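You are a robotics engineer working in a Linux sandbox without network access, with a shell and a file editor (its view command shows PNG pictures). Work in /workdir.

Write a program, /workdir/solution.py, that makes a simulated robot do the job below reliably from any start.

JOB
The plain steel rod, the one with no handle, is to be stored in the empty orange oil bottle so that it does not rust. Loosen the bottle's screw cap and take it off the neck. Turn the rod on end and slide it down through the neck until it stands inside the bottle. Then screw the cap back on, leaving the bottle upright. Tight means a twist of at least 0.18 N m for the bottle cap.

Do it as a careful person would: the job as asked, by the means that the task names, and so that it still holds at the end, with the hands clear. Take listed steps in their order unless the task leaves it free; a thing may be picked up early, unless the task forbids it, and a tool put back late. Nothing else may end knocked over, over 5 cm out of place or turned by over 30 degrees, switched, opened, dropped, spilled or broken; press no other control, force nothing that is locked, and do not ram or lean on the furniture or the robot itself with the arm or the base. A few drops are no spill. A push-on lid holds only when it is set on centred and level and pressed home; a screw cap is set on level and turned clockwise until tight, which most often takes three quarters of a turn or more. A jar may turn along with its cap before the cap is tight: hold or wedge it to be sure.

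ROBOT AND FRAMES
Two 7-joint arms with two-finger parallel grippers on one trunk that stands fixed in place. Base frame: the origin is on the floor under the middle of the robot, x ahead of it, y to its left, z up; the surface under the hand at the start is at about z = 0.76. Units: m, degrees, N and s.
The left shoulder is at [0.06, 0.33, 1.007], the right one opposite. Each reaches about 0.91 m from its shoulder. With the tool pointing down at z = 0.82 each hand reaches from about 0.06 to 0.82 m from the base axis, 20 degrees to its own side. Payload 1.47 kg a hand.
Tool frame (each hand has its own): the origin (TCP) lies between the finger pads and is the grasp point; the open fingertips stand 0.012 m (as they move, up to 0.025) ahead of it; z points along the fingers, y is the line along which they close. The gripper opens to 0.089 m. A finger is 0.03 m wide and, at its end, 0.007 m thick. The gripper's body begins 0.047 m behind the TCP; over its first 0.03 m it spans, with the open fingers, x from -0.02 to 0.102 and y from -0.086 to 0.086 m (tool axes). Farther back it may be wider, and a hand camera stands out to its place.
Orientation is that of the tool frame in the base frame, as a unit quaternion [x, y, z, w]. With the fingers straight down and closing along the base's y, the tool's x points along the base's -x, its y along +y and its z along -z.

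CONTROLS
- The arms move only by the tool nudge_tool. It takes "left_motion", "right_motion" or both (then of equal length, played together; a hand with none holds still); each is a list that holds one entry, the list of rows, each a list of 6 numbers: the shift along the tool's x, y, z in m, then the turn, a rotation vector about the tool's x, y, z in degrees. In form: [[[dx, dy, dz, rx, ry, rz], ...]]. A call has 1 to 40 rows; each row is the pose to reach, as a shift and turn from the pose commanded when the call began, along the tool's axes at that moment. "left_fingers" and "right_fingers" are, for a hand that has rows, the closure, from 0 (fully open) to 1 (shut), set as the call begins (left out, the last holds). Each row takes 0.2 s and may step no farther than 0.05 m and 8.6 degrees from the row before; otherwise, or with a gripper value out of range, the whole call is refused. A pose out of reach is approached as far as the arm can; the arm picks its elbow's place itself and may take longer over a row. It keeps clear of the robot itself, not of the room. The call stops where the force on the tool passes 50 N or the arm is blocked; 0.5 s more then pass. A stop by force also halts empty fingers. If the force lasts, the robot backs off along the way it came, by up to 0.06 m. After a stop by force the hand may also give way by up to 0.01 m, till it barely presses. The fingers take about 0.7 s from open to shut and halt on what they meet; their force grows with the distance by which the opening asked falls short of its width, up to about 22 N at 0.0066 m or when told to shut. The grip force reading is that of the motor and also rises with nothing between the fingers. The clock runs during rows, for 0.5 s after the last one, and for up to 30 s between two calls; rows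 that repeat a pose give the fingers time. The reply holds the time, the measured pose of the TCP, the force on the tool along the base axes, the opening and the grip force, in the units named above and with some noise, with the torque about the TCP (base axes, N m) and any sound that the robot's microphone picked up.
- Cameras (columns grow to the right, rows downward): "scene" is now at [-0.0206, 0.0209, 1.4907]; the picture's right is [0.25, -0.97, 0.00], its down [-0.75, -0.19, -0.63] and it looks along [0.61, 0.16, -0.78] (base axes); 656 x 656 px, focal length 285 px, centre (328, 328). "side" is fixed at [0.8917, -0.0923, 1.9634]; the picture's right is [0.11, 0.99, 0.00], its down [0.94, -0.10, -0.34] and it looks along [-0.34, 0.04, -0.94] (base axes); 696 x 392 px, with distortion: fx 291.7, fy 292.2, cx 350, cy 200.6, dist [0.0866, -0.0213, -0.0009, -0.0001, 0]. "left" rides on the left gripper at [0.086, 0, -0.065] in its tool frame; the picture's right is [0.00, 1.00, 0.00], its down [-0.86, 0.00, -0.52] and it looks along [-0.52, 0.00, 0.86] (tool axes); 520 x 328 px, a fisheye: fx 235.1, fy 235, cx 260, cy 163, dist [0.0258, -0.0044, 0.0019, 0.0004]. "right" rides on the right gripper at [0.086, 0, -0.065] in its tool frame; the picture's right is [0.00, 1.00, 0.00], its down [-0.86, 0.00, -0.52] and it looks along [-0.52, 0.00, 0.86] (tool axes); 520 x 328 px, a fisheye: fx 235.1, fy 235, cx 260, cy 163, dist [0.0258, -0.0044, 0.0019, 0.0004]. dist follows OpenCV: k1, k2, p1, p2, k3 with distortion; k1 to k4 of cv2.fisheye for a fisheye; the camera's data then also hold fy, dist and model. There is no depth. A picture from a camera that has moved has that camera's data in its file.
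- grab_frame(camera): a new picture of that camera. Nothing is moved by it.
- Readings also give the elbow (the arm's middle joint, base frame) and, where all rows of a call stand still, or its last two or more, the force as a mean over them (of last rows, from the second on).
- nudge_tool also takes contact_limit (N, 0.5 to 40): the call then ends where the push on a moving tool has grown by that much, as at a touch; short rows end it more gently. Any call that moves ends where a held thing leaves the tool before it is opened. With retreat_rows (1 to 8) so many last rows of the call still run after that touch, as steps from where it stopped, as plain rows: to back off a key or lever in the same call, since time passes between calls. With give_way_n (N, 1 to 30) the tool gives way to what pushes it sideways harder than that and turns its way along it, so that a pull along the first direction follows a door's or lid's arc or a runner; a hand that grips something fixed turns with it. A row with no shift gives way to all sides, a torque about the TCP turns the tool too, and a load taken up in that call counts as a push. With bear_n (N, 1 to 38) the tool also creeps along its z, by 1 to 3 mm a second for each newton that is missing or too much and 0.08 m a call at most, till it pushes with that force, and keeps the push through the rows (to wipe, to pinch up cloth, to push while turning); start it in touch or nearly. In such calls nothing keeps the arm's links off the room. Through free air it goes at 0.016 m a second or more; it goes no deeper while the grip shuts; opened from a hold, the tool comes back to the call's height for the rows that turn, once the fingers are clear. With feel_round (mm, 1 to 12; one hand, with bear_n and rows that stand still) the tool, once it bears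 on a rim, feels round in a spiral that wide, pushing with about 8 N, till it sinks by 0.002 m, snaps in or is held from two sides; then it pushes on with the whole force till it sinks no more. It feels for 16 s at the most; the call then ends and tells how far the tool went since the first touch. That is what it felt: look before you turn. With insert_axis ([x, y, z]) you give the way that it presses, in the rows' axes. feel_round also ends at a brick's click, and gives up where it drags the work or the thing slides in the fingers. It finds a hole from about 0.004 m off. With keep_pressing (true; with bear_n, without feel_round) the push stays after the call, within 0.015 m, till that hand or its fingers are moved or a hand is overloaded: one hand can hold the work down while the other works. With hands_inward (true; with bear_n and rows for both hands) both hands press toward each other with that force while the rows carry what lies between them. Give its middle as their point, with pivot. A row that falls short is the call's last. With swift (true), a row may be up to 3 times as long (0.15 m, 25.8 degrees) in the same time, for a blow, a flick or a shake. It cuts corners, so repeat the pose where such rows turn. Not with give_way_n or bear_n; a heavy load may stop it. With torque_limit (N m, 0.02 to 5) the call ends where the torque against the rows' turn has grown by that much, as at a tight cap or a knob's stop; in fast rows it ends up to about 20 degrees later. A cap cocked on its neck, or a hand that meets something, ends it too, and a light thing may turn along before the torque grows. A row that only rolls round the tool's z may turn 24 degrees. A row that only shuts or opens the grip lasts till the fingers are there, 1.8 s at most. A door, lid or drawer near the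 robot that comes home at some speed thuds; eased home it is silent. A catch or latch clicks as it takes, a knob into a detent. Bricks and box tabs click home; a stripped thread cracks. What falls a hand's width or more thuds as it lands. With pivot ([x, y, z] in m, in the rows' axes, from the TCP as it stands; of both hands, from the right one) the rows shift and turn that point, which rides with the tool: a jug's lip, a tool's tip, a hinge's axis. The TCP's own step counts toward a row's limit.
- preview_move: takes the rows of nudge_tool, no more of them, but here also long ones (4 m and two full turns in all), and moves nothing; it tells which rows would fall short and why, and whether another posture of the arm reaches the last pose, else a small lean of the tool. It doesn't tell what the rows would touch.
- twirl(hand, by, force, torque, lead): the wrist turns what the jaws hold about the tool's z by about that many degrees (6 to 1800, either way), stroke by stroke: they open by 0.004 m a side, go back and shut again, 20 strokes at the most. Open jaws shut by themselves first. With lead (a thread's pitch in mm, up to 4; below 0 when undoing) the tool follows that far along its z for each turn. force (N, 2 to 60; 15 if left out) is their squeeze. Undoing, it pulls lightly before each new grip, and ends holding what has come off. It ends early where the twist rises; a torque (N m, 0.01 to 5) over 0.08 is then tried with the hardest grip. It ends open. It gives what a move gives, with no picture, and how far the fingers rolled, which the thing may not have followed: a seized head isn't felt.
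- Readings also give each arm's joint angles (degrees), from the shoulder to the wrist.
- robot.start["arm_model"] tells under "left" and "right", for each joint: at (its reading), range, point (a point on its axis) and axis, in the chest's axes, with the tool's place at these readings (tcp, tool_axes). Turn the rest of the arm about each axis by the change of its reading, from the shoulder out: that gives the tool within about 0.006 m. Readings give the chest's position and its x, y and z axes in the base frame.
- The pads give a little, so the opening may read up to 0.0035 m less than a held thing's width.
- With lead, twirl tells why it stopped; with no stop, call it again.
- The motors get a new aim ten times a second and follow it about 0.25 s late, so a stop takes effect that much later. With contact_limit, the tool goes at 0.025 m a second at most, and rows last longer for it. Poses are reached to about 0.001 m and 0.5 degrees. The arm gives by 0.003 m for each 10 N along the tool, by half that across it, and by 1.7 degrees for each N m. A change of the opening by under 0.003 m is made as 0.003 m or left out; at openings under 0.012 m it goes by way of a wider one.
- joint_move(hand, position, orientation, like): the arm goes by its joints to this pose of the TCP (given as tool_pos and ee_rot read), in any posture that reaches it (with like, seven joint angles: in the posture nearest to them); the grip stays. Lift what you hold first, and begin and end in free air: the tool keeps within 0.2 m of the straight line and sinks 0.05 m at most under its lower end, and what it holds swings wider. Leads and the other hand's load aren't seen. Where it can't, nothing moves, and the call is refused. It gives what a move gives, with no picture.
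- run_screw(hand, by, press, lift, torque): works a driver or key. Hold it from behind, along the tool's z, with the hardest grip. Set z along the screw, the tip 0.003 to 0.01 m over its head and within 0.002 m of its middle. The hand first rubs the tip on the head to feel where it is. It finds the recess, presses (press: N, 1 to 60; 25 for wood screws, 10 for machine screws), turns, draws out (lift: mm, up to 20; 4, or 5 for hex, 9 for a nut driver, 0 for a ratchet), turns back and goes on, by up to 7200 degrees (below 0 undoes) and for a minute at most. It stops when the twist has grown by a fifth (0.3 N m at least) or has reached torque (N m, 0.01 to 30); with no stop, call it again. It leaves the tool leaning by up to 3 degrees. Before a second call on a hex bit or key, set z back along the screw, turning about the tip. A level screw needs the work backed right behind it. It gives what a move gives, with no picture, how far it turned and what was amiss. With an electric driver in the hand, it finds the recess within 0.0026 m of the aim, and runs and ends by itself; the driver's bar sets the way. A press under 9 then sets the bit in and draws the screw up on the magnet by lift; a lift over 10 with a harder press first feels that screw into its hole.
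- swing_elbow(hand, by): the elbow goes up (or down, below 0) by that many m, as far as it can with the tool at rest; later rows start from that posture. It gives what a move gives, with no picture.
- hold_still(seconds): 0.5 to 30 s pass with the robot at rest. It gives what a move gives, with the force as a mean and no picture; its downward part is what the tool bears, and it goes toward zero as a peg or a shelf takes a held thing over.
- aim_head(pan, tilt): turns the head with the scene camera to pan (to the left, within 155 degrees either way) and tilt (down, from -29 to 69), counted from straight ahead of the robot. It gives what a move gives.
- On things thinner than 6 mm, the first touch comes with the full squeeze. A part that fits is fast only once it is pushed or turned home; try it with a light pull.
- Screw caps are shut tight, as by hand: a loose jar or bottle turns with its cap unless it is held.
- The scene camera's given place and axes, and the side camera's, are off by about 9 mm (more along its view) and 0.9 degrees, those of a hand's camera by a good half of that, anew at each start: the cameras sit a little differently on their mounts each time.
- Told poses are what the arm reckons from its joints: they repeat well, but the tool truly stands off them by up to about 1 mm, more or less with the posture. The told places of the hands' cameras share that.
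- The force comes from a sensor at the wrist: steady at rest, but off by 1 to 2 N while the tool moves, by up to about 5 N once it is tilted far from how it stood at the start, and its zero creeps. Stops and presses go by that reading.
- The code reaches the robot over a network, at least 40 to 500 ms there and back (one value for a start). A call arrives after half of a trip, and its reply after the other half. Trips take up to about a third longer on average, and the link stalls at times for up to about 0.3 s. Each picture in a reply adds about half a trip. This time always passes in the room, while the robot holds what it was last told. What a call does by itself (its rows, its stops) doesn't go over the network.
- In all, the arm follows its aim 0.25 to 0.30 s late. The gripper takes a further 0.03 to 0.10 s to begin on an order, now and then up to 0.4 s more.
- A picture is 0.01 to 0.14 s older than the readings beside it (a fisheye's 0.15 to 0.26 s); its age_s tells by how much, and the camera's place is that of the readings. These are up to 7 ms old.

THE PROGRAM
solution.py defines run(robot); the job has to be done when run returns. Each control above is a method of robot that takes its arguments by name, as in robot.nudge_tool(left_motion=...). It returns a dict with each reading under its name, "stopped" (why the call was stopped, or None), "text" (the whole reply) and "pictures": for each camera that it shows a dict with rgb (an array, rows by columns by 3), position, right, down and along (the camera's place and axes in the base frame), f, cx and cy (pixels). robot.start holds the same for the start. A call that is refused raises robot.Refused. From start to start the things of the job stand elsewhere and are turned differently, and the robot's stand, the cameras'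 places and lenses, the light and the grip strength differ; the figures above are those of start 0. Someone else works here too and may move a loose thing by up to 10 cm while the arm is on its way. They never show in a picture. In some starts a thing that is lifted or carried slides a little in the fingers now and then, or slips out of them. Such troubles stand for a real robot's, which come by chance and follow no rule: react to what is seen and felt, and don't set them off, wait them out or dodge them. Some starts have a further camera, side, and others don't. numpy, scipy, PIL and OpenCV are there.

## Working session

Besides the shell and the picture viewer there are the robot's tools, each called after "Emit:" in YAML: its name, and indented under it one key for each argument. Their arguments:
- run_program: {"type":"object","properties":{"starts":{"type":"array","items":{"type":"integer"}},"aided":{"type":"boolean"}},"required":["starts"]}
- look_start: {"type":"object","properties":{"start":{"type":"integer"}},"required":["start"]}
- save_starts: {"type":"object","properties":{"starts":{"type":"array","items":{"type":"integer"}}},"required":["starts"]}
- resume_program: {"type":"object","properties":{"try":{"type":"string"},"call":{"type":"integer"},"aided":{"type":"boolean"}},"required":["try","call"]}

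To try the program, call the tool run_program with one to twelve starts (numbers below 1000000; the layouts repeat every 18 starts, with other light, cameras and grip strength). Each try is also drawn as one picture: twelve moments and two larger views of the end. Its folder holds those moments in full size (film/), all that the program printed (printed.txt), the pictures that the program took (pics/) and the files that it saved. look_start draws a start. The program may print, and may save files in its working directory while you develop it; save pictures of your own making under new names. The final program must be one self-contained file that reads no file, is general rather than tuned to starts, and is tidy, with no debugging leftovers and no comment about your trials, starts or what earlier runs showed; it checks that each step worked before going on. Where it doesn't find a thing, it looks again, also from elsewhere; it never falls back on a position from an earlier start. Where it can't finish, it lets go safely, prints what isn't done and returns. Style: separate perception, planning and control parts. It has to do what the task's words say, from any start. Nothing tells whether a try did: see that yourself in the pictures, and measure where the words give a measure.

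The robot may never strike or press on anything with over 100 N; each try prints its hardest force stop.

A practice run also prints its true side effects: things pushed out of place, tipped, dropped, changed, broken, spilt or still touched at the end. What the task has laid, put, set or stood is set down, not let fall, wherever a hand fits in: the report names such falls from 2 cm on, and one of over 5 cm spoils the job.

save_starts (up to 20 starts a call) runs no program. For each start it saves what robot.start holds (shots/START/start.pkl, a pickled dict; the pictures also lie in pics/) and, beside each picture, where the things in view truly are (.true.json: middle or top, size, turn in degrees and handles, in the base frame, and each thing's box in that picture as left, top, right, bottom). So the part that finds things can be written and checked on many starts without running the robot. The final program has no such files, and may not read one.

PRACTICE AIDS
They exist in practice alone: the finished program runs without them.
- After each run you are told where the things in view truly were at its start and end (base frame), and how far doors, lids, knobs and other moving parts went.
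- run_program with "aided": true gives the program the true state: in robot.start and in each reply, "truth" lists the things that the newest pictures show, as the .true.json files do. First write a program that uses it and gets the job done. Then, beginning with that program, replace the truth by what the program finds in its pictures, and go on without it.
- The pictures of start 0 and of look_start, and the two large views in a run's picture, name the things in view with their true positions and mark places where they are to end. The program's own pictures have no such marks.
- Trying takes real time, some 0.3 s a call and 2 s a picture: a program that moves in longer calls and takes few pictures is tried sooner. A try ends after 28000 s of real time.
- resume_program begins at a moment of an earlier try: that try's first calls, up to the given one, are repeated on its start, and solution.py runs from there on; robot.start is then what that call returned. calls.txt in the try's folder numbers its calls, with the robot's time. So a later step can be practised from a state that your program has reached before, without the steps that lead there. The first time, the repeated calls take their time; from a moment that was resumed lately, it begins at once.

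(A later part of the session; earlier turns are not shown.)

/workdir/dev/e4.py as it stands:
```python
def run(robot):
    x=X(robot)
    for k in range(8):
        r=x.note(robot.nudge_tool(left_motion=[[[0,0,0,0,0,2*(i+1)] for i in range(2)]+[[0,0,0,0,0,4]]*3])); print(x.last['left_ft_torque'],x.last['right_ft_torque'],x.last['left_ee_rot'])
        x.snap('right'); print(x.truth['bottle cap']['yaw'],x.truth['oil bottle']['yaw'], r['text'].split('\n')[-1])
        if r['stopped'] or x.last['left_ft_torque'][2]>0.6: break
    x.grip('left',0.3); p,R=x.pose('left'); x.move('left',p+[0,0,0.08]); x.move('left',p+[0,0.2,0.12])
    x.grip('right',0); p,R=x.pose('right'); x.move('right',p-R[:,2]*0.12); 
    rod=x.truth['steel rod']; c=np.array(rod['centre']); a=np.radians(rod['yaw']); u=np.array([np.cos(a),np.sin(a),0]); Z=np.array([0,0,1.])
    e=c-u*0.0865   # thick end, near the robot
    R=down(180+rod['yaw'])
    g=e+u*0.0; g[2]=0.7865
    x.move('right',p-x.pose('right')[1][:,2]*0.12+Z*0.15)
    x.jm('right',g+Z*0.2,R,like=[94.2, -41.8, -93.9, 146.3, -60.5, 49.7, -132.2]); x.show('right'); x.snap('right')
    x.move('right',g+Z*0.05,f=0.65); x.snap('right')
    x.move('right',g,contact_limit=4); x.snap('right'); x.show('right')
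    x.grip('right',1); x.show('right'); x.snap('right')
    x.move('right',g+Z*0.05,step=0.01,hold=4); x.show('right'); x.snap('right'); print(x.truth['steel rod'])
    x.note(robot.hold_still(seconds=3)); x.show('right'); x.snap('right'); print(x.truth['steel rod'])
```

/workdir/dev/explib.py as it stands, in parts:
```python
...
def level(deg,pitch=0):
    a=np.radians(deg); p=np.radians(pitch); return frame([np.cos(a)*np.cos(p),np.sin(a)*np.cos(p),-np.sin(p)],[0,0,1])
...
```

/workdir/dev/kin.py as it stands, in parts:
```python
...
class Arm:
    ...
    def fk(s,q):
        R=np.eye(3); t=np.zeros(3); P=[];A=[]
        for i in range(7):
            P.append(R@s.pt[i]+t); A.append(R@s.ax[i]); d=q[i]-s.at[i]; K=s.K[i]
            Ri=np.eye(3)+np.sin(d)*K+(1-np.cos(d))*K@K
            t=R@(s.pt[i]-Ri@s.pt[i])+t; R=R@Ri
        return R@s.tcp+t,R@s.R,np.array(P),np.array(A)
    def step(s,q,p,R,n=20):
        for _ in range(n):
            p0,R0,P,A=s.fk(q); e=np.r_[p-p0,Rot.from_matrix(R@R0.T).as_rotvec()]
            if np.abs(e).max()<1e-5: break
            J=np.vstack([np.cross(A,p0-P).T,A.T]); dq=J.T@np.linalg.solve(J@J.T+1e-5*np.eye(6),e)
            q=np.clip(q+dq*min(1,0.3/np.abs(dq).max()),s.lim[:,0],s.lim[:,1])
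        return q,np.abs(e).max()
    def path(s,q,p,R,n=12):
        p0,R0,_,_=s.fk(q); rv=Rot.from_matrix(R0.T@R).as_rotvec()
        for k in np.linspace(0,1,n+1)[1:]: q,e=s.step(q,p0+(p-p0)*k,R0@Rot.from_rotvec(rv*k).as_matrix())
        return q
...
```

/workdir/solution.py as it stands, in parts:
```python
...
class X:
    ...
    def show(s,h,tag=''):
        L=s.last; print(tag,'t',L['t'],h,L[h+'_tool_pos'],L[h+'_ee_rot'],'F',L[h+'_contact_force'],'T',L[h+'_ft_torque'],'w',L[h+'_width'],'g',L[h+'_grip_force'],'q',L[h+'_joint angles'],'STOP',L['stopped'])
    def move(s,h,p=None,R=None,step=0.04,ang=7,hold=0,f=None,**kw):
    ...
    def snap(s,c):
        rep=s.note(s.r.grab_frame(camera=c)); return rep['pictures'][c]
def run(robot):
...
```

```bash
cd /workdir
cat > dev/study.py <<'E'
import sys; sys.path.insert(0,'dev')
from kin import *
from explib import level,down
st=pickle.load(open('shots/0/start.pkl','rb')); L=Arm(st,'left'); Rr=Arm(st,'right')
a=np.radians([-9.8,68.3,76.7,168.2,-8.1,-90.5,-65.9]); b=np.radians([97.8,-24.9,-42.0,131.4,-17.5,68.5,-97.9])
print([tuple(np.round(Rr.fk(a+(b-a)*k)[0],2)) for k in np.linspace(0,1,9)][1:5])
def segd(p,q,r,s):
    A=p+np.linspace(0,1,8)[:,None]*(q-p); B=r+np.linspace(0,1,8)[:,None]*(s-r)
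    return np.linalg.norm(A[:,None]-B[None],axis=2).min()
def margin(arm,q):
    p,R,P,A=arm.fk(q); S,E,W,F=P[1],P[3],P[5],P[6]; F0=p-R[:,2]*0.247; base=S-[0,0,0.27]
    jm=np.degrees(min((q-arm.lim[:,0]).min(),(arm.lim[:,1]-q).min()))
    c=[min(E[2]-0.08,W[2]-0.065)-0.76-(0.05 if max(E[0],W[0])>0.52 else 0),
       min(segd(W,F0,base,S),segd(F0,p,base,S))-0.13,
       min(segd(E,W,np.array([-0.1,0,0.7]),np.array([-0.1,0,1.5])),segd(S,E,np.array([-0.1,0,0.7]),np.array([-0.1,0,1.5])),segd(W,F0,np.array([-0.1,0,0.7]),np.array([-0.1,0,1.5])))-0.11,
       segd(p-R[:,2]*0.14,p,E,(E+W)/2)-0.12]
    J=np.vstack([np.cross(A,p-P).T/0.3,A.T]); sv=np.linalg.svd(J,compute_uv=False)[-1]
    return min(jm/20,min(c)/0.04,sv/0.15)
rng=np.random.default_rng(0)
for pos in [(0.308,0.209),(0.441,0.265),(0.389,0.083),(0.285,-0.048),(0.473,-0.034),(0.388,-0.147),(0.279,0.142)]:
    row=[]
    for h in range(-210,40,15):
        R=level(h); g=np.array([*pos,0.885])-R[:,2]*0.04; best=-1
        for k in range(14):
            q0=rng.uniform(L.lim[:,0],L.lim[:,1])*0.7
            q,e=L.step(q0,g,R,50)
            if e>1e-4: continue
            m=margin(L,q)
            if m<=best: continue
            q2=L.path(q,g-R[:,2]*0.08,R,3)
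            if np.linalg.norm(L.fk(q2)[0]-g+R[:,2]*0.08)>1e-3: continue
            best=max(best,min(m,margin(L,q2)))
        row.append('%4.1f'%best if best>0 else '   .')
    print(pos,' '.join(row))
print('              ',' '.join('%4d'%h for h in range(-210,40,15)))
E
python3 dev/study.py
```

```text
[(np.float64(0.17), np.float64(0.11), np.float64(0.88)), (np.float64(0.15), np.float64(0.11), np.float64(0.78)), (np.float64(0.18), np.float64(0.09), np.float64(0.73)), (np.float64(0.23), np.float64(0.08), np.float64(0.74))]
(0.308, 0.209)    .    .  0.7  1.3  1.5  2.0  2.3  1.9  1.3  0.6    .    .    .    .    .  0.5    .
(0.441, 0.265)    .    .    .    .    .  0.5  0.7  2.3  2.1  1.1  1.1  0.5  0.1    .    .    .  0.2
(0.389, 0.083)    .    .    .    .  0.3  1.3  1.3  2.1  0.8  0.7    .    .    .    .  0.8  0.5    .
(0.285, -0.048)    .    .    .  1.2  1.4  1.6  1.2  1.4  0.5  0.1    .    .  0.4    .    .    .    .
(0.473, -0.034)    .    .    .    .    .  1.0  1.4  1.7  1.4  0.7  0.9  0.9  0.2  0.4  1.1    .    .
(0.388, -0.147)    .    .    .    .    .  1.7  2.1  1.8  1.1  0.4  0.5    .  0.8  0.1  1.1  1.6    .
(0.279, 0.142)    .  0.4  1.3  1.1  1.2  2.4  1.9  1.1  0.7    .    .    .    .    .    .    .    .
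               -210 -195 -180 -165 -150 -135 -120 -105  -90  -75  -60  -45  -30  -15    0   15   30
```

```bash
cd /workdir
mkdir -p src && cat > src/a_head.py <<'E'
"""Store the plain steel rod in the orange oil bottle.

The left hand works from above: it turns the bottle to where it can be held, takes the cap off and screws it
back on. The right hand works level: it holds the bottle, and it turns the rod on end and lowers it in.

A hand's pose is written (x, y, z, heading, pitch) in m and degrees, with the line of its fingers level:
pitch 90 is straight down with the camera toward the heading, pitch 0 is level with the camera on top.
"""
from dataclasses import dataclass, replace

import cv2
import numpy as np
from scipy import ndimage
from scipy.optimize import least_squares
from scipy.spatial.transform import Rotation

UP = np.array([0.0, 0.0, 1.0])

# The robot and the bench (m).
TABLE_ABOUT = 0.76
FULL_OPENING = 0.0887
FINGER_HALF_WIDTH = 0.015

# The things of the job (m); heights count from the table.
BODY_HALF = (0.062, 0.0375)
BODY_HEIGHT = 0.145
NECK_FOOT = 0.190
RIM_HEIGHT = 0.2105
NECK_RADIUS = 0.0135
MOUTH_RADIUS = 0.0117
CAP_RADIUS = 0.0175
CAP_HEIGHT = 0.020
CAP_TOP = 0.214
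ROD_LENGTH = 0.173
ROD_RADIUS = 0.005


class Failure(Exception):
    """A step that could not be done."""


def unit(heading):
    """The level unit vector with this heading."""
    a = np.radians(heading)
    return np.stack([np.cos(a), np.sin(a), np.zeros_like(a)], -1)


def heading_of(vector):
    return float(np.degrees(np.arctan2(vector[1], vector[0])))


def wrap(angle, period=360.0):
    return (angle + period / 2) % period - period / 2


def pose(position, heading, pitch=90.0):
    return np.array([*position, heading, pitch], float)


def shifted(hand_pose, by):
    return hand_pose + np.r_[by, 0.0, 0.0]


def tool_axes(hand_pose):
    """The tool's x, y and z axes as columns, for one pose or many."""
    ahead, pitch = unit(hand_pose[..., 3]), np.radians(hand_pose[..., 4])[..., None]
    z = ahead * np.cos(pitch) - UP * np.sin(pitch)
    x = ahead * np.sin(pitch) + UP * np.cos(pitch)
    return np.stack([x, np.cross(z, x), z], -1)


def fingertip(opening):
    """How far the fingertips stand ahead of the TCP at this opening."""
    return float(np.interp(opening, [0.0, 0.011, 0.022, 0.036, 0.049, 0.067, 0.089],
                           [0.0244, 0.0253, 0.0255, 0.0248, 0.0231, 0.0196, 0.0124]))


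@dataclass
class Bottle:
    foot: np.ndarray    # the middle of its base
    heading: float      # of its long side


@dataclass
class Rod:
    ends: np.ndarray    # the two ends of its axis

E
cat > src/c_plan.py <<'E'

# ----------------------------------------------------------------------------------------------------------------
# Planning
# ----------------------------------------------------------------------------------------------------------------

class Arm:
    """One arm's kinematics, for many postures at once. Like the robot, it follows a path with least joint motion."""

    def __init__(self, start, hand):
        model = start["arm_model"][hand]
        origin, chest = np.array(start["chest position"]), np.array(start["chest axes"]).T
        self.rest, self.range = np.radians(model["at"]), np.radians(model["range"])
        self.points = np.array(model["point"]) @ chest.T + origin
        self.axes = np.array(model["axis"]) @ chest.T
        self.axes /= np.linalg.norm(self.axes, axis=1, keepdims=True)
        self.tcp = chest @ model["tcp"] + origin
        self.tool = chest @ np.array(model["tool_axes"]).T
        self.shoulder = self.points[1]

    def forward(self, joints):
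        """The TCP, the tool's axes, and each joint's point and axis."""
        turn, shift = np.tile(np.eye(3), (len(joints), 1, 1)), np.zeros((len(joints), 3))
        points, axes = [], []
        for point, axis, angle in zip(self.points, self.axes, (joints - self.rest).T):
            points.append(turn @ point + shift)
            axes.append(turn @ axis)
            turn = turn @ Rotation.from_rotvec(angle[:, None] * axis).as_matrix()
            shift = points[-1] - turn @ point
        return turn @ self.tcp + shift, turn @ self.tool, np.stack(points, 1), np.stack(axes, 1)

    def follow(self, joints, poses):
        """Step to nearby poses. Gives the joints, and a margin that is below 0 where the arm can't follow."""
        wanted = tool_axes(poses)
        for _ in range(3):
            tcp, tool, points, axes = self.forward(joints)
            turn = 0.5 * np.cross(tool, wanted, axis=1).sum(2)
            error = np.concatenate([poses[:, :3] - tcp, 0.3 * turn], 1)
            jacobian = np.concatenate([np.cross(axes, tcp[:, None] - points), 0.3 * axes], 2)
            gram = jacobian.transpose(0, 2, 1) @ jacobian
            step = (jacobian @ np.linalg.solve(gram + 1e-6 * np.eye(6), error[..., None]))[..., 0]
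            joints = joints + np.clip(step, -0.25, 0.25)
        to_stop = np.minimum(joints - self.range[:, 0], self.range[:, 1] - joints).min(1)
        agility = np.sqrt(np.abs(np.linalg.eigvalsh(gram)[:, 0]))
        margin = np.minimum((np.degrees(to_stop) - 3) / 15, (agility - 0.015) / 0.04)
        return joints, np.where(np.linalg.norm(error, axis=1) < 0.002, margin, -1.0)

    def spheres(self, joints, opening):
        """Centres and radii of spheres that cover the arm: 4 for the upper arm, 6 up to the wrist, then the hand."""
        tcp, tool, points, axes = self.forward(joints)
        shoulder, upper, elbow, wrist = points[:, 1], points[:, 2], points[:, 3], points[:, 5]
        fore = axes[:, 4] * ((elbow - wrist) * axes[:, 4]).sum(1, keepdims=True)
        links = [shoulder + (upper - shoulder) * k for k in (0.3, 0.65, 1.0)] + [elbow]
        links += [wrist + fore * k for k in (0.85, 0.6, 0.4, 0.2, 0.0)]
        side = opening / 2
        hand = np.array([[0, 0, -0.247, 0.052], [0, 0, -0.19, 0.045], [0, 0, -0.135, 0.052], [0, 0, -0.085, 0.056],
                         [0.082, 0, -0.068, 0.03], [0.05, 0, -0.1, 0.025],
                         [0, side + 0.02, -0.04, 0.024], [0, -side - 0.02, -0.04, 0.024],
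                         [0, side + 0.004, 0.005, 0.018], [0, -side - 0.004, 0.005, 0.018]])
        centres = np.concatenate([np.stack(links, 1), tcp[:, None] + hand[:, :3] @ tool.transpose(0, 2, 1)], 1)
        return centres, np.r_[0.08, 0.08, 0.08, 0.095, 0.07, 0.065, 0.06, 0.06, 0.062, hand[:, 3]]


def capsule(a, b, radius):
    return np.r_[a, b, radius]


def gaps(centres, radii, capsules):
    """The gap between each sphere and the nearest capsule."""
    capsules = np.asarray(capsules)
    foot, along = capsules[:, :3], capsules[:, 3:6] - capsules[:, :3]
    offset = centres[..., None, :] - foot
    share = np.clip((offset * along).sum(-1) / ((along ** 2).sum(-1) + 1e-12), 0, 1)
    return (np.linalg.norm(offset - share[..., None] * along, axis=-1) - capsules[:, 6]).min(-1) - radii


def bottle_capsules(bottle):
    sides = [bottle.foot + unit(bottle.heading) * k for k in (-0.028, 0.028)]
    return ([capsule(side, side + UP * (BODY_HEIGHT - 0.005), 0.043) for side in sides]
            + [capsule(bottle.foot, bottle.foot + UP * (CAP_TOP - 0.012), 0.022)])


def densify(waypoints, count):
    """count poses along the waypoints, leaving out the first, evenly spread by shift and turn."""
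    waypoints = np.asarray(waypoints)
    run = np.r_[0, np.cumsum(leg_lengths(waypoints) + 1e-9)]
    at = np.linspace(0, run[-1], count + 1)[1:]
    return np.column_stack([np.interp(at, run, column) for column in waypoints.T])


def leg_lengths(waypoints):
    """The length of each leg in m, with a degree counted as 5 mm."""
    legs = np.diff(waypoints, axis=0)
    return np.maximum(np.linalg.norm(legs[:, :3], axis=1), 0.005 * np.linalg.norm(legs[:, 3:], axis=1))


@dataclass
class Scene:
    """What one arm's planning knows."""
    arm: Arm
    joints: np.ndarray
    at: np.ndarray          # the hand's pose
    opening: float
    table: float
    robot_parts: list       # capsules: the other arm, the arms' feet, the neck and the head
    things: list            # capsules
    load: np.ndarray        # spheres (x, y, z, radius) in the tool frame that cover what it holds


@dataclass
class Route:
    waypoints: np.ndarray
    goal: int               # which of the goals it leads to
    margin: float           # 1 is roomy, below 0 is not possible
    joints: np.ndarray      # at its end


def clearance(scene, joints, at_work):
    """The margin of the arm to the bench, the things and the robot. At work, the hand may be close to the first two."""
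    centres, radii = scene.arm.spheres(joints, scene.opening)
    above = centres[..., 2] - radii - scene.table
    to_robot = gaps(centres[:, 2:], radii[2:], scene.robot_parts).min(1)
    to_self = np.linalg.norm(centres[:, 8:, None] - centres[:, None, :3], axis=-1) - radii[8:, None] - radii[:3]
    margins = [(above[:, :10].min(1) - 0.04) / 0.03, (to_robot - 0.005) / 0.04, to_self.min((1, 2)) / 0.03]
    if not at_work:
        margins.append((above[:, 10:].min(1) - 0.03) / 0.03)
    if scene.things:
        to_things = gaps(centres, radii, scene.things)
        margins.append((to_things[:, :11].min(1) - 0.015) / 0.04)
        if at_work != "on the bottle":
            margins.append((to_things[:, 11:].min(1) - 0.003) / 0.03)
            if len(scene.load):
                tcp, tool, _, _ = scene.arm.forward(joints)
                load = tcp[:, None] + scene.load[:, :3] @ tool.transpose(0, 2, 1)
                margins.append((gaps(load, scene.load[:, 3], scene.things).min(1) - 0.005) / 0.03)
    return np.min(margins, 0)


def rehearse(scene, joints, paths, at_work=None):
    """Follow many paths at once. Gives the joints at their ends and each path's least margin."""
    count = int(np.ceil(max(leg_lengths(np.asarray(path)).sum() for path in paths) / 0.04)) + 1
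    poses = np.stack([densify(path, count) for path in paths], 1)
    joints = np.broadcast_to(joints, (len(paths), 7)).copy()
    least = np.full(len(paths), 1.5)
    allowance = np.maximum(0.0, 0.3 - clearance(scene, joints, at_work))
    for step, goal in enumerate(poses):
        alive = least > -0.5
        if not alive.any():
            break
        joints[alive], margin = scene.arm.follow(joints[alive], goal[alive])
        room = clearance(scene, joints[alive], at_work) + allowance[alive] * max(0.0, 1 - step / 5)
        least[alive] = np.minimum(least[alive], np.minimum(margin, room))
    return joints, least


def detours(start, goal, count, rng):
    """The straight way from start to goal, and ways that rise and swing aside on the way."""
    ways = [np.array([start, goal])]
    for _ in range(count - 1):
        shares = np.sort(rng.uniform(-0.3, 1.3, (2, 5)).clip(0, 1), axis=0)
        vias = start + (goal - start) * shares
        vias[:, :3] += rng.normal(0, 1, (2, 3)) * [0.07, 0.07, 0.05] * rng.uniform() + UP * rng.uniform(0, 0.12)
        ways.append(np.vstack([start, vias, goal]))
    return ways


def plan_route(scene, goals, then=None, costs=None, tries=24):
    """The best way through free air to one of the goals.

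    then(indices, joints) gives the margins of what is to follow at these goals; costs rank the goals.
    """
    rng = np.random.default_rng(0)
    best, best_score = None, -np.inf
    for count in (tries, 5 * tries):
        paths, index = [], []
        for number, goal in enumerate(goals):
            nearest = scene.at[3] + wrap(goal[3] - scene.at[3])
            for heading in (nearest, nearest - np.copysign(360, nearest - scene.at[3])):
                ways = detours(scene.at, pose(goal[:3], heading, goal[4]), count, rng)
                paths += ways
                index += [number] * len(ways)
        index = np.array(index)
        joints, margin = rehearse(scene, scene.joints, paths)
        fine = margin > 0
        if then and fine.any():
            margin[fine] = np.minimum(margin[fine], then(index[fine], joints[fine]))
        score = np.minimum(margin, 1.0) - 0.15 * np.array([leg_lengths(path).sum() for path in paths])
        if costs is not None:
            score -= np.asarray(costs)[index]
        score[margin <= 0] = -np.inf
        k = int(np.argmax(score))
        if score[k] > best_score:
            best, best_score = Route(paths[k], int(index[k]), float(margin[k]), joints[k]), score[k]
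        if best and best.margin > 0.5:
            break
    return best


def followed_by(scene, tails, at_work):
    """A check for plan_route: from goal i, the arm has to go on along tails[i]."""
    return lambda index, joints: rehearse(scene, joints, [tails[i] for i in index], at_work)[1]

E
cat > dev/t_plan.py <<'E'
import sys,time,pickle,json,glob
src=open('src/a_head.py').read()+open('src/c_plan.py').read(); exec(src)
np.set_printoptions(precision=2,suppress=True,linewidth=170)
def fixed(arms): 
    return [capsule(a.shoulder-UP*0.27,a.shoulder,0.065) for a in arms.values()]+[capsule([-0.1,0,0.7],[-0.1,0,1.5],0.035),capsule([-0.08,0,1.52],[-0.08,0,1.52],0.1)]
st=pickle.load(open('shots/0/start.pkl','rb')); arms={h:Arm(st,h) for h in('left','right')}
for pos in [(0.308,0.209),(0.441,0.265),(0.389,0.083),(0.285,-0.048),(0.473,-0.034),(0.388,-0.147),(0.279,0.142),(0.5,0.33),(0.3,-0.22),(0.55,0.1)]:
    out=[]; t=time.time()
    for h in range(30,166,15):
        b=Bottle(np.array([*pos,0.76]),h)
        sc=Scene(arms['right'],np.radians(st['right_joint angles']),pose(st['right_tool_pos'],180),0.0887,0.76,fixed(arms),bottle_capsules(b),np.zeros((0,4)))
        g=pose(b.foot+UP*0.125-unit(h)*0.04,h,0); pre=shifted(g,-unit(h)*0.1)
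        r=plan_route(sc,[pre],followed_by(sc,[[pre,g]],'on the bottle'))
        out.append('%4.1f'%r.margin if r else '   .')
        if h==90 and r: q=np.degrees(r.joints)
    print(pos,' '.join(out),q.round(0),round(time.time()-t,1))
print(list(range(30,166,15)))
E
python3 dev/t_plan.py
```

```text
(0.308, 0.209)    .    .    .  0.4  0.7  1.0  1.1  0.5  0.6    . [  95.   29.  -59.  154.  135.  102. -157.] 1.6
(0.441, 0.265)  1.1  0.4    .  0.9  1.0  0.6  0.1    .    .    . [  65.   36.  -36.  126.  129.   93. -150.] 1.8
(0.389, 0.083)    .    .  0.1  0.2  1.1  1.1  1.1  1.1    .    . [ 103.  -83. -105.  152.   31.   20. -133.] 1.5
(0.285, -0.048)    .    .    .    .  0.7  1.1  1.1  1.1  1.1  0.8 [  72.  -42. -108.  164.   41.   62. -151.] 1.2
(0.473, -0.034)    .    .  0.4  1.1  1.1  1.1  1.1    .    .    . [  98.  -74. -109.  134.   25.   46. -125.] 1.4
(0.388, -0.147)    .    .  0.3  1.0  1.1  1.1  1.1  1.1    .    . [  76.  -63. -112.  139.   20.   67. -128.] 1.4
(0.279, 0.142)    .  0.1    .    .  0.3  1.1  1.1  1.1  1.0    . [  81.   16.  -56.  163.  118.   99. -167.] 1.9
(0.5, 0.33)  0.9    .    .  1.0    .    .    .    .    .    . [  81.   16.  -56.  163.  118.   99. -167.] 1.8
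(0.3, -0.22)    .    .  0.0  0.8  1.1  1.1  1.1  1.1  1.1  1.1 [  58.  -57. -114.  141.   12.   83. -130.] 1.1
(0.55, 0.1)    .  0.6  0.8  0.6  1.1  1.1  0.7    .    .    . [ 124.  -87. -104.  119.   21.   30. -119.] 1.1
[30, 45, 60, 75, 90, 105, 120, 135, 150, 165]
```

```bash
cd /workdir && cat > src/d_control.py <<'E'

# ----------------------------------------------------------------------------------------------------------------
# Control
# ----------------------------------------------------------------------------------------------------------------

class Hand:
    """One arm with its gripper. All hands share one dict of the robot's newest readings."""

    def __init__(self, robot, readings, name):
        self.robot, self.readings, self.name = robot, readings, name
        self.arm = Arm(robot.start, name)
        self.mount = np.zeros(6)            # how its camera sits off the told place
        self.load = np.zeros((0, 4))        # spheres that cover what it holds

    def read(self, what):
        return np.array(self.readings[f"{self.name}_{what}"], float)

    @property
    def position(self):
        return self.read("tool_pos")

    @property
    def axes(self):
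        return Rotation.from_quat(self.read("ee_rot")).as_matrix()

    @property
    def pose(self):
        x, y, z = self.axes.T
        return pose(self.position, heading_of([-y[1], y[0]]), np.degrees(np.arctan2(-z[2], x[2])))

    @property
    def joints(self):
        return np.radians(self.read("joint angles"))

    @property
    def opening(self):
        return float(self.read("width"))

    def call(self, control, **arguments):
        reply = getattr(self.robot, control)(**arguments)
        self.readings.update(reply)
        return reply

    def nudge(self, rows, opening=None, **options):
        options[f"{self.name}_motion"] = [np.asarray(rows, float).tolist()]
        if opening is not None:
            options[f"{self.name}_fingers"] = float(np.clip(1 - opening / FULL_OPENING, 0, 1))
        return self.call("nudge_tool", **options)

    def rows_to(self, poses):
        position, axes = self.position, self.axes
        turns = Rotation.from_matrix(axes.T @ tool_axes(poses)).as_rotvec(degrees=True)
        return np.hstack([(poses[:, :3] - position) @ axes, turns])

    def glide(self, waypoints, step=0.035, **options):
        """Go along the waypoints, at most step a row, easing in and out. Gives why it was stopped, or None."""
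        waypoints = np.array(waypoints, float)
        waypoints[:, 3] += 360 * np.round((self.pose[3] - waypoints[0, 3]) / 360)
        waypoints = np.vstack([self.pose, waypoints])
        run = np.r_[0, np.cumsum(leg_lengths(waypoints) + 1e-9)]
        calls = int(np.ceil(run[-1] / min(0.8, 24 * step)))
        for begin, end in zip(*[np.linspace(0, run[-1], calls + 1)[k:] for k in (0, 1)]):
            count = int(np.ceil(1.5 * (end - begin) / step))
            share = np.linspace(0, 1, count + 1)[1:]
            at = np.r_[begin + (end - begin) * share ** 2 * (3 - 2 * share), end]
            poses = np.column_stack([np.interp(at, run, column) for column in waypoints.T])
            stopped = self.nudge(self.rows_to(poses), **options)["stopped"]
            if stopped:
                return stopped
        return None

    def move(self, *waypoints, step=0.035):
        """Go along the waypoints through free air, and make sure of having arrived."""
        stopped = self.glide(waypoints, step)
        off = np.linalg.norm(self.position - waypoints[-1][:3])
        if not stopped and 0.001 < off < 0.02:
            stopped = self.glide(waypoints[-1:], step)
            off = np.linalg.norm(self.position - waypoints[-1][:3])
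        if stopped or off > 0.004:
            raise Failure(f"the {self.name} hand did not get where it was sent ({stopped or 'out of reach'})")

    def feel(self, goal, force=4.0, step=0.003):
        """Go slowly toward the goal. True where a touch ended the move."""
        return self.glide([goal], step, contact_limit=force) is not None

    def open(self, opening=FULL_OPENING):
        self.nudge(np.zeros((1, 6)), opening)
        self.load = np.zeros((0, 4))

    def shut(self):
        """Close the fingers, and give the width of what they hold."""
        self.nudge(np.zeros((2, 6)), 0.0)
        return self.opening

    def holds(self, least, most):
        return least < self.opening < most and self.read("grip_force") > 8

    def look(self):
        return View(self.call("grab_frame", camera=self.name)["pictures"][self.name]).corrected(self.mount)

E
cat > src/e_job.py <<'E'

# ----------------------------------------------------------------------------------------------------------------
# The job
# ----------------------------------------------------------------------------------------------------------------

HOLD_HEIGHT = 0.125         # of the right hand on the bottle, over the table
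HOLD_SHORT = 0.037          # its TCP stays this far short of the bottle's axis
CAP_GRIP = 0.007            # the left TCP over the cap's top
CAP_WIDTHS = (0.029, 0.038)
BODY_WIDTHS = (0.068, 0.079)
ROD_WIDTHS = (0.004, 0.013)
ROD_BITE = 0.0125           # how much of the rod's end lies between the fingers
ROD_AHEAD = 0.021           # where the held rod crosses the tool's z


class Job:
    def __init__(self, robot):
        self.robot = robot
        self.readings = dict(robot.start)
        self.left, self.right = (Hand(robot, self.readings, name) for name in ("left", "right"))
        self.table = TABLE_ABOUT
        self.bottle = None
        self.cap = None
        self.turned = 0.0

    def scene(self, hand):
        other = self.right if hand is self.left else self.left
        centres, radii = other.arm.spheres(other.joints[None], other.opening)
        parts = [capsule(centre, centre, radius) for centre, radius in zip(centres[0], radii)]
        parts += [capsule(h.arm.shoulder - UP * 0.27, h.arm.shoulder, 0.065) for h in (hand, other)]
        parts += [capsule([-0.1, 0, 0.7], [-0.1, 0, 1.5], 0.035), capsule([-0.08, 0, 1.52], [-0.08, 0, 1.52], 0.1)]
        things = bottle_capsules(self.bottle) if self.bottle else []
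        return Scene(hand.arm, hand.joints, hand.pose, hand.opening, self.table, parts, things, hand.load)

    def travel(self, hand, goals, tails=None, at_work=None, costs=None, step=0.035):
        scene = self.scene(hand)
        route = plan_route(scene, goals, tails and followed_by(scene, tails, at_work), costs)
        if route is None:
            raise Failure(f"the {hand.name} hand has no free way")
        hand.move(*route.waypoints, step=step)
        LOG('route', hand.name, round(route.margin, 2), np.degrees(route.joints - hand.joints).round(0), np.degrees(hand.joints))
        return route.goal

    def home(self, hand):
        side = 1 if hand is self.left else -1
        return np.array([0.38, 0.42 * side, self.table + 0.33])

    def head_view(self, point):
        direction = point - [-0.1, 0, 1.53]
        self.left.call("aim_head", pan=heading_of(direction),
                       tilt=float(np.degrees(np.arctan2(-direction[2], np.hypot(*direction[:2])))))
        return self.head_picture()

    def head_picture(self):
        return View(self.left.call("grab_frame", camera="scene")["pictures"]["scene"])

    def hold_pose(self, bottle, heading, back=0.0):
        return pose(bottle.foot + UP * HOLD_HEIGHT - unit(heading) * (HOLD_SHORT + back), heading, 0)

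    def do(self):
        left, right = self.left, self.right
        self.travel(left, [pose(self.home(left), 180)])
        self.travel(right, [pose(self.home(right), 180)])
        TAG('survey'); self.head_view(np.array([0.4, 0, 0.8])); self.bottle = T.bottle()
        for hand, sense in ((left, 1), (right, -1)):
            home = self.home(hand)
            for turn, pitch, by in ((0, 90, [0, 0, 0]), (90, 100, [0.03, -0.06 * sense, -0.02]), (180, 75, [0.03, -0.03 * sense, 0])):
                self.travel(hand, [pose(home + by, 180 + sense * turn, pitch)])
                TAG('calib'); hand.look()
        self.travel(right, [pose(self.home(right), 110)])
        # turn
        top = self.bottle.foot + UP * (CAP_TOP + CAP_GRIP)
        self.travel(left, [pose(top + UP * 0.08, h) for h in (270, 300, 330, 0)])
        TAG('over'); left.look(); self.bottle = T.bottle()
        top = self.bottle.foot + UP * (CAP_TOP + CAP_GRIP)
        headings = np.arange(70, 141, 10)
        best = None
        sc = self.scene(right); sc.robot_parts = sc.robot_parts[-4:]
        for h in sorted(list(headings) + [self.bottle.heading % 180], key=lambda h: abs(wrap(h - self.bottle.heading, 180))):
            b = Bottle(self.bottle.foot, h); s2 = replace(sc, things=bottle_capsules(b))
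            pre = self.hold_pose(b, h, 0.1)
            r = plan_route(s2, [pre], followed_by(s2, [[pre, self.hold_pose(b, h)]], 'on the bottle'))
            if r and (best is None or r.margin > best[0]): best = (r.margin, h)
            if best and best[0] > 0.9: break
        turn = wrap(best[1] - self.bottle.heading, 180); LOG('turn', best, turn)
        if abs(turn) > 1:
            h = left.pose[3]
            left.open(0.06); left.move(pose(top + UP * 0.03, h)); TAG('capnear'); left.look(); self.bottle = T.bottle()
            top = self.bottle.foot + UP * (CAP_TOP + CAP_GRIP)
            left.move(pose(top + UP * 0.03, h))
            left.feel(pose(top, h), step=0.005); LOG('cap width', left.shut())
            left.move(pose(top, h + turn), step=0.02); left.open(0.06)
            left.move(pose(top + UP * 0.08, h + turn)); TAG('over'); left.look(); self.bottle = T.bottle(); self.turned = turn
        self.hold()
        # unscrew
        top = self.bottle.foot + UP * (CAP_TOP + CAP_GRIP)
        left.open(0.06); left.move(pose(top + UP * 0.03, left.pose[3])); TAG('capnear'); left.look()
        left.feel(pose(top, left.pose[3]), step=0.005)
        r = left.call('twirl', hand='left', by=-900, lead=-3, force=20, torque=1.0); LOG(r['text'].split('\n')[-3:], left.pose, left.opening)
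        left.move(shifted(left.pose, UP * 0.06), step=0.01); TAG('capoff'); left.look(); right.look()
        spot = np.array([0.37, max(self.bottle.foot[1] + 0.2, 0.25), self.table + CAP_HEIGHT + CAP_GRIP])
        self.travel(left, [pose(spot + UP * 0.06, h) for h in (180, 225, 270, 315, 0)], step=0.025); TAG('capcarry'); left.look()
        LOG('cap down', left.feel(pose(spot - UP * 0.004, left.pose[3]), step=0.005), left.pose, left.opening)
        left.open(0.06); left.move(shifted(left.pose, UP * 0.05)); TAG('captable'); left.look()
        left.move(shifted(left.pose, UP * 0.1)); TAG('captable'); left.look()
        self.release()
        # rod
        TAG('rodsurvey'); self.head_view(np.array([0.4, -0.1, 0.8])); rod = T.rod()
        mid = rod.ends.mean(0)
        self.travel(right, [pose(mid + UP * 0.28, h) for h in (60, 120, 180)]); TAG('rodhigh'); right.look(); rod = T.rod()
        right.open(0.03)
        for attempt in range(3):
            grips = [pose(a + (a - b) / ROD_LENGTH * (FINGER_HALF_WIDTH - ROD_BITE), heading_of(a - b)) for a, b in (rod.ends, rod.ends[::-1])]
            for g in grips: g[2] = self.table + 0.0262
            k = self.travel(right, [shifted(g, UP * 0.12) for g in grips], [[shifted(g, UP * 0.12), g] for g in grips], 'on the table')
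            TAG('rodnear'); right.look(); new = T.rod()
            if np.linalg.norm(new.ends - rod.ends) < 0.004:
                right.move(shifted(grips[k], UP * 0.035)); TAG('rodclose'); right.look(); new = T.rod()
                if np.linalg.norm(new.ends - rod.ends) < 0.004: break
                right.move(shifted(grips[k], UP * 0.12))
            LOG('rod moved'); rod = new
        g = grips[k]
        LOG('touch', right.feel(shifted(g, -UP * 0.004), 3), right.pose); right.move(shifted(right.pose, UP * 0.0006)); LOG('rod width', right.shut(), 'end', k)
        right.load = np.array([[-x, 0, ROD_AHEAD, 0.006] for x in np.linspace(0.03, 0.175, 7)])
        right.move(shifted(right.pose, UP * 0.06), step=0.01); TAG('rodlift'); right.look()
        TAG('neckbare'); self.head_view(self.bottle.foot + UP * 0.25); self.bottle = T.bottle()
        rim = self.bottle.foot + UP * RIM_HEIGHT
        lows = [pose(rim + UP * (FINGER_HALF_WIDTH + 0.0015) - unit(h) * ROD_AHEAD, h, 0) for h in (75, 90, 105, 120)]
        highs = [shifted(p, UP * (ROD_LENGTH + 0.025)) for p in lows]
        k = self.travel(right, highs, [[a, b] for a, b in zip(highs, lows)], 'on the bottle', step=0.02)
        TAG('hang'); self.head_picture(); right.look(); LOG('hang', right.pose, right.opening, T.get('steel rod'))
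        right.move(shifted(highs[k], -UP * 0.06), step=0.01); TAG('hang2'); self.head_picture()
        right.move(shifted(lows[k], UP * 0.02), step=0.012)
        LOG('rim', right.feel(lows[k], 3), right.pose, right.opening); TAG('rodin'); self.head_picture(); right.look(); LOG(T.get('steel rod'))
        right.open(0.04); LOG(self.readings['text'].split('\n')[-2:])
        right.move(shifted(right.pose, UP * 0.02), shifted(right.pose, UP * 0.03 - right.axes[:, 2] * 0.08)); TAG('rodgone'); right.look(); self.bottle = T.bottle(); LOG(T.get('steel rod'), T.get('oil bottle'))
        self.hold()
        # cap back
        TAG('captable'); left.look(); cap = np.array(T.get('bottle cap')['centre']); h = left.pose[3]
        left.move(pose(cap + UP * 0.05, h)); TAG('captable'); left.look(); cap = np.array(T.get('bottle cap')['centre'])
        left.move(pose(cap + UP * 0.05, h))
        left.feel(pose(cap + UP * (0.01 + CAP_GRIP), h), step=0.005); LOG('cap width', left.shut())
        left.move(shifted(left.pose, UP * 0.05), step=0.01); TAG('capcarry'); left.look()
        top = self.bottle.foot + UP * (CAP_TOP + CAP_GRIP)
        hs = np.arange(0, 360, 30)
        self.travel(left, [pose(top + UP * 0.07, h) for h in hs], [[pose(top + UP * 0.07, h), pose(top, h), pose(top, h - 310)] for h in hs], 'on the bottle', step=0.025)
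        TAG('capover'); left.look(); right.look(); LOG(T.get('bottle cap'), T.get('oil bottle'), left.pose)
        h = left.pose[3]
        left.move(pose(top + UP * 0.022, h), step=0.01); TAG('capabove'); right.look()
        LOG('seat', left.feel(pose(top, h), 4, 0.002), left.pose)
        r = left.nudge(np.zeros((10, 6)), bear_n=6, feel_round=4); LOG(r['text'].split('\n')[-1:], left.pose, left.read('contact_force'))
        for k in range(5):
            r = left.nudge([[0, 0, 0, 0, 0, 4 * (i + 1)] for i in range(25)], bear_n=5, torque_limit=0.2); LOG('turn', r['stopped'], left.pose, left.read('ft_torque'), left.read('contact_force'))
            if r['stopped']: break
        TAG('tight'); right.look(); LOG(T.get('bottle cap'), T.get('oil bottle'))
        r = left.call('twirl', hand='left', by=90, lead=3, force=20, torque=0.3); LOG(r['text'].split('\n')[-3:], left.pose, left.opening)
        TAG('tight'); right.look(); LOG(T.get('bottle cap'), T.get('oil bottle'))
        left.open(0.06); left.move(shifted(left.pose, UP * 0.08)); TAG('capon'); right.look()
        self.release()
        if self.turned:
            TAG('over'); left.look(); self.bottle = T.bottle()
            top = self.bottle.foot + UP * (CAP_TOP + CAP_GRIP)
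            k = self.travel(left, [pose(top + UP * 0.05, h) for h in hs], [[pose(top + UP * 0.05, h), pose(top, h), pose(top, h - self.turned)] for h in hs], 'on the bottle')
            left.feel(pose(top, hs[k]), step=0.005); left.shut(); left.move(pose(top, hs[k] - self.turned), step=0.02); left.open(0.06)
            left.move(shifted(left.pose, UP * 0.1))
        TAG('end'); self.head_picture()

    def hold(self):
        right = self.right
        right.open()
        for attempt in range(3):
            b = self.bottle; h = 100 + wrap(b.heading - 100, 180)
            pre = self.hold_pose(b, h, 0.1)
            self.travel(right, [pre], [[pre, self.hold_pose(b, h)]], 'on the bottle'); TAG('holdfar'); right.look(); self.bottle = T.bottle()
            if np.linalg.norm(self.bottle.foot - b.foot) < 0.003:
                right.move(self.hold_pose(b, h, 0.05)); TAG('holdnear'); right.look(); self.bottle = T.bottle()
                if np.linalg.norm(self.bottle.foot - b.foot) < 0.003: break
            LOG('bottle moved')
        right.move(self.hold_pose(b, h), step=0.01); right.open(0.079); LOG('hold', right.shut()); TAG('held'); right.look(); self.bottle = T.bottle()

    def release(self):
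        self.right.open(); self.right.move(shifted(self.right.pose, -self.right.axes[:, 2] * 0.1), step=0.02)


def run(robot):
    Job(robot).do()
E
cat > dev/stub.py <<'E'
class View:
    def __init__(s,p): s.p=p
    def corrected(s,m): return s
E
cat > dev/wrap.py <<'E'

import pickle as _pk, traceback as _tb
np.set_printoptions(precision=4, suppress=True, linewidth=200)
class _Truth:
    things={}; tag='start'; log=[]; t=0; lastpos={}
    def get(s,n):
        t=s.things.get(n); return t and {k:v for k,v in t.items() if k in('centre','yaw','tilt','foot_top_z','seen')}
    def bottle(s):
        t=s.things['oil bottle']; return Bottle(np.array([*t['centre'][:2],0.76]),t['yaw'])
    def rod(s):
        t=s.things['steel rod']; c=np.array(t['centre']); u=unit(float(t['yaw']))*ROD_LENGTH/2; return Rod(np.array([c-u,c+u]))
T=_Truth()
def TAG(t): T.tag=t
def LOG(*a): print('[%.0f]'%T.t,*a)
class _Proxy:
    def __init__(s,r): s.r=r; s.start=r.start; s.Refused=r.Refused; s.note('start',{},r.start)
    def note(s,name,kw,rep):
        T.t=rep.get('t',T.t)
        for t in rep.get('truth') or []: T.things[t['name']]=dict(t,seen=T.t)
        e={k:v for k,v in rep.items() if k not in('pictures','truth','text')}
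        e['truth']={t['name']:t for t in rep.get('truth') or [] if t['name'] in('oil bottle','bottle cap','steel rod')}
        e['pictures']={c:dict({k:v for k,v in p.items() if k!='rgb'},png=cv2.imencode('.png',np.ascontiguousarray(p['rgb']))[1].tobytes()) for c,p in rep.get('pictures',{}).items()}
        e['call']=name; e['tag']=T.tag; T.log.append(e)
        tail=[l for l in rep.get('text','').split('\n') if ': [' not in l and not l.startswith(('t:','left_','right_','taken'))]
        if tail and name not in('start','twirl'): LOG('   reply',name,[l[:110] for l in tail])
    def __getattr__(s,name):
        def f(**kw):
            rep=getattr(s.r,name)(**kw); s.note(name,kw,rep); return rep
        return f
_run=run
def run(robot):
    import sys,io
    try: _run(_Proxy(robot))
    except Exception: print(_tb.format_exc())
    _pk.dump(T.log,open('log.pkl','wb'))
E
cat src/a_head.py dev/stub.py src/c_plan.py src/d_control.py src/e_job.py dev/wrap.py > solution.py
```

```text
(no output)
```

Emit:
run_program:
  starts: [0]
  aided: true

```text
start 0: the program ran to its end; ended at 181 s after 85 calls; force stops 0; side effects: none; picture: runs/007_start0/film.png
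truly, at the start (base frame, m): oil bottle middle [0.308, 0.209, 0.865], turned -113.0 degrees; steel rod middle [0.388, -0.064, 0.765], turned -17.0 degrees; bottle orange top [0.308, 0.209, 0.764], turned -113.0 degrees; tool stand middle [0.956, -0.249, 0.786], turned 90.0 degrees; bottle cap middle [0.308, 0.209, 0.964], turned -113.0 degrees; black meter lead middle [0.649, -0.316, 0.773]; red meter lead middle [0.67, -0.385, 0.773]; hob lid middle [0.742, -0.314, 0.77], turned 113.0 degrees; black probe middle [0.757, -0.247, 0.771], turned 24.0 degrees; red probe middle [0.757, -0.22, 0.771], turned 24.0 degrees; green battery middle [0.58, -0.099, 0.775], turned 95.0 degrees; multimeter middle [0.802, -0.352, 0.783], turned -72.0 degrees; small spanner middle [0.788, -0.279, 0.767], turned -155.0 degrees; large spanner middle [0.764, -0.19, 0.769], turned -158.0 degrees; carton flap middle [0.753, -0.611, 0.829], turned to -0.0 degrees (shut 0.0, open 150.0); yellow screwdriver middle [0.65, -0.024, 0.767], turned 102.0 degrees
truly, at the end (base frame, m): oil bottle middle [0.309, 0.208, 0.865], turned -71.0 degrees; steel rod middle [0.42, -0.061, 0.765], turned 34.0 degrees; tool stand middle [0.956, -0.249, 0.786], turned 90.0 degrees; bottle cap middle [0.37, 0.409, 0.77], turned 10.0 degrees; green battery middle [0.58, -0.099, 0.775], turned 95.0 degrees; glass fuse middle [0.6, 0.058, 0.763], turned 175.0 degrees; glass fuse middle [0.6, 0.088, 0.763], turned 175.0 degrees; insulating tape middle [0.555, 0.37, 0.769], turned 90.0 degrees; yellow screwdriver middle [0.65, -0.024, 0.767], turned 102.0 degrees; spirit pad tin middle [0.562, 0.285, 0.769], turned 90.0 degrees; tape roll middle [0.66, 0.235, 0.783], turned 90.0 degrees; fan capacitor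 middle [0.78, 0.09, 0.769], turned 102.0 degrees; fan rotor middle [0.696, 0.456, 0.777], turned 155.0 degrees; repair ticket middle [0.788, -0.09, 0.761], its own corners [[0.814, -0.088, 0.76], [0.775, -0.067, 0.76], [0.762, -0.092, 0.76], [0.801, -0.113, 0.76]], 100% lying open; large spanner middle [0.764, -0.19, 0.769], turned -158.0 degrees; red probe middle [0.757, -0.22, 0.771], turned 24.0 degrees
truly, parts that move: carton flap turns from 0 (shut) to 150 (open) degrees: -0 at the start, -0 to -0 on the way, -0 at the end; iron mains switch turns from -12 (shut) to 12 (open) degrees: -12 at the start, -12 to -12 on the way, -12 at the end
ight 1.36 [ 0. -1.  0.  0. -0. -0.  0.] [ 48.8 -31.8 -35.1 122.8 -26.9  88.1 -69.5]
[32] route right 1.5 [-0.  0.  0. -0.  0.  0.  0.] [ 23.  -40.9 -24.1 132.8 -17.   70.7   5.6]
[38] route right 1.5 [-0.  0.  0.  0.  0. -0. -0.] [ 54.2 -47.4 -43.7 120.8 -30.8  96.4 -92.3]
[41] route left 1.5 [-1.  0.  0. -0.  0.  0. -0.] [ 27.5 -40.3  -1.  135.9  -0.7  84.2  -3.1]
[41] turn (1.1000000001077235, np.int64(110)) 43.0
[51] cap width 0.0347
[66] route right 1.08 [-0. -0.  0.  0. -0. -0.  0.] [ 132.6  -89.9 -104.5  136.4   15.6   21.6 -118. ]
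[74] hold 0.0735
[102] ['fingers rolled: -340.0', 'strokes: 3', 'stopped: it has come off its thread and is still held'] [  0.3088   0.2084   0.99   173.1186  89.865 ] 0.0344
[125] route left 0.95 [ 0. -0. -0.  0. -1.  0.  0.] [ 15.8 -20.3 -31.4 156.3 -15.4  42.3 -92.5]
[129]    reply nudge_tool ['stopped in row 19 (left hand): the force on the tool changed by as much as was asked; the commanded pose now l']
[129] cap down True [  0.3697   0.4082   0.7873 -90.      89.8379] 0.0344
[147] route right 1.46 [ 2. -1. -1.  0. -1.  0.  1.] [ 99.5 -19.3 -52.3 115.3 -15.4  77.4 -67.7]
[155] route right 1.48 [-0. -1.  0.  0. -1. -0.  0.] [ 85.3  10.2 -57.2 120.5  10.5  54.6  39.3]
[159] rod moved
[161] route right 1.49 [ 1.  0. -1. -0.  0.  0. -0.] [ 76.1  14.2 -57.1 117.4  14.6  55.5  27.5]
[167]    reply nudge_tool ['stopped in row 19 (right hand): the force on the tool changed by as much as was asked; the commanded pose now ']
[167] touch True [  0.5157  -0.1427   0.7852 -15.8711  90.1135]
[170] rod width 0.0071 end 1
[181]    reply nudge_tool ['stopped in row 22 (right hand): the held thing left the tool; the commanded pose is now the measured one']
Traceback (most recent call last):
  File "solution.py", line 610, in run
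    try: _run(_Proxy(robot))
         ~~~~^^^^^^^^^^^^^^^
  File "solution.py", line 577, in run
    Job(robot).do()
    ~~~~~~~~~~~~~^^
  File "solution.py", line 521, in do
    k = self.travel(right, highs, [[a, b] for a, b in zip(highs, lows)], 'on the bottle', step=0.02)
  File "solution.py", line 431, in travel
    hand.move(*route.waypoints, step=step)
    ~~~~~~~~~^^^^^^^^^^^^^^^^^^^^^^^^^^^^^
  File "solution.py", line 371, in move
    raise Failure(f"the {self.name} hand did not get where it was sent ({stopped or 'out of reach'})")
<run_path>.Failure: the right hand did not get where it was sent (stopped in row 22 (right hand): the held thing left the tool; the commanded pose is now the measured one)
```

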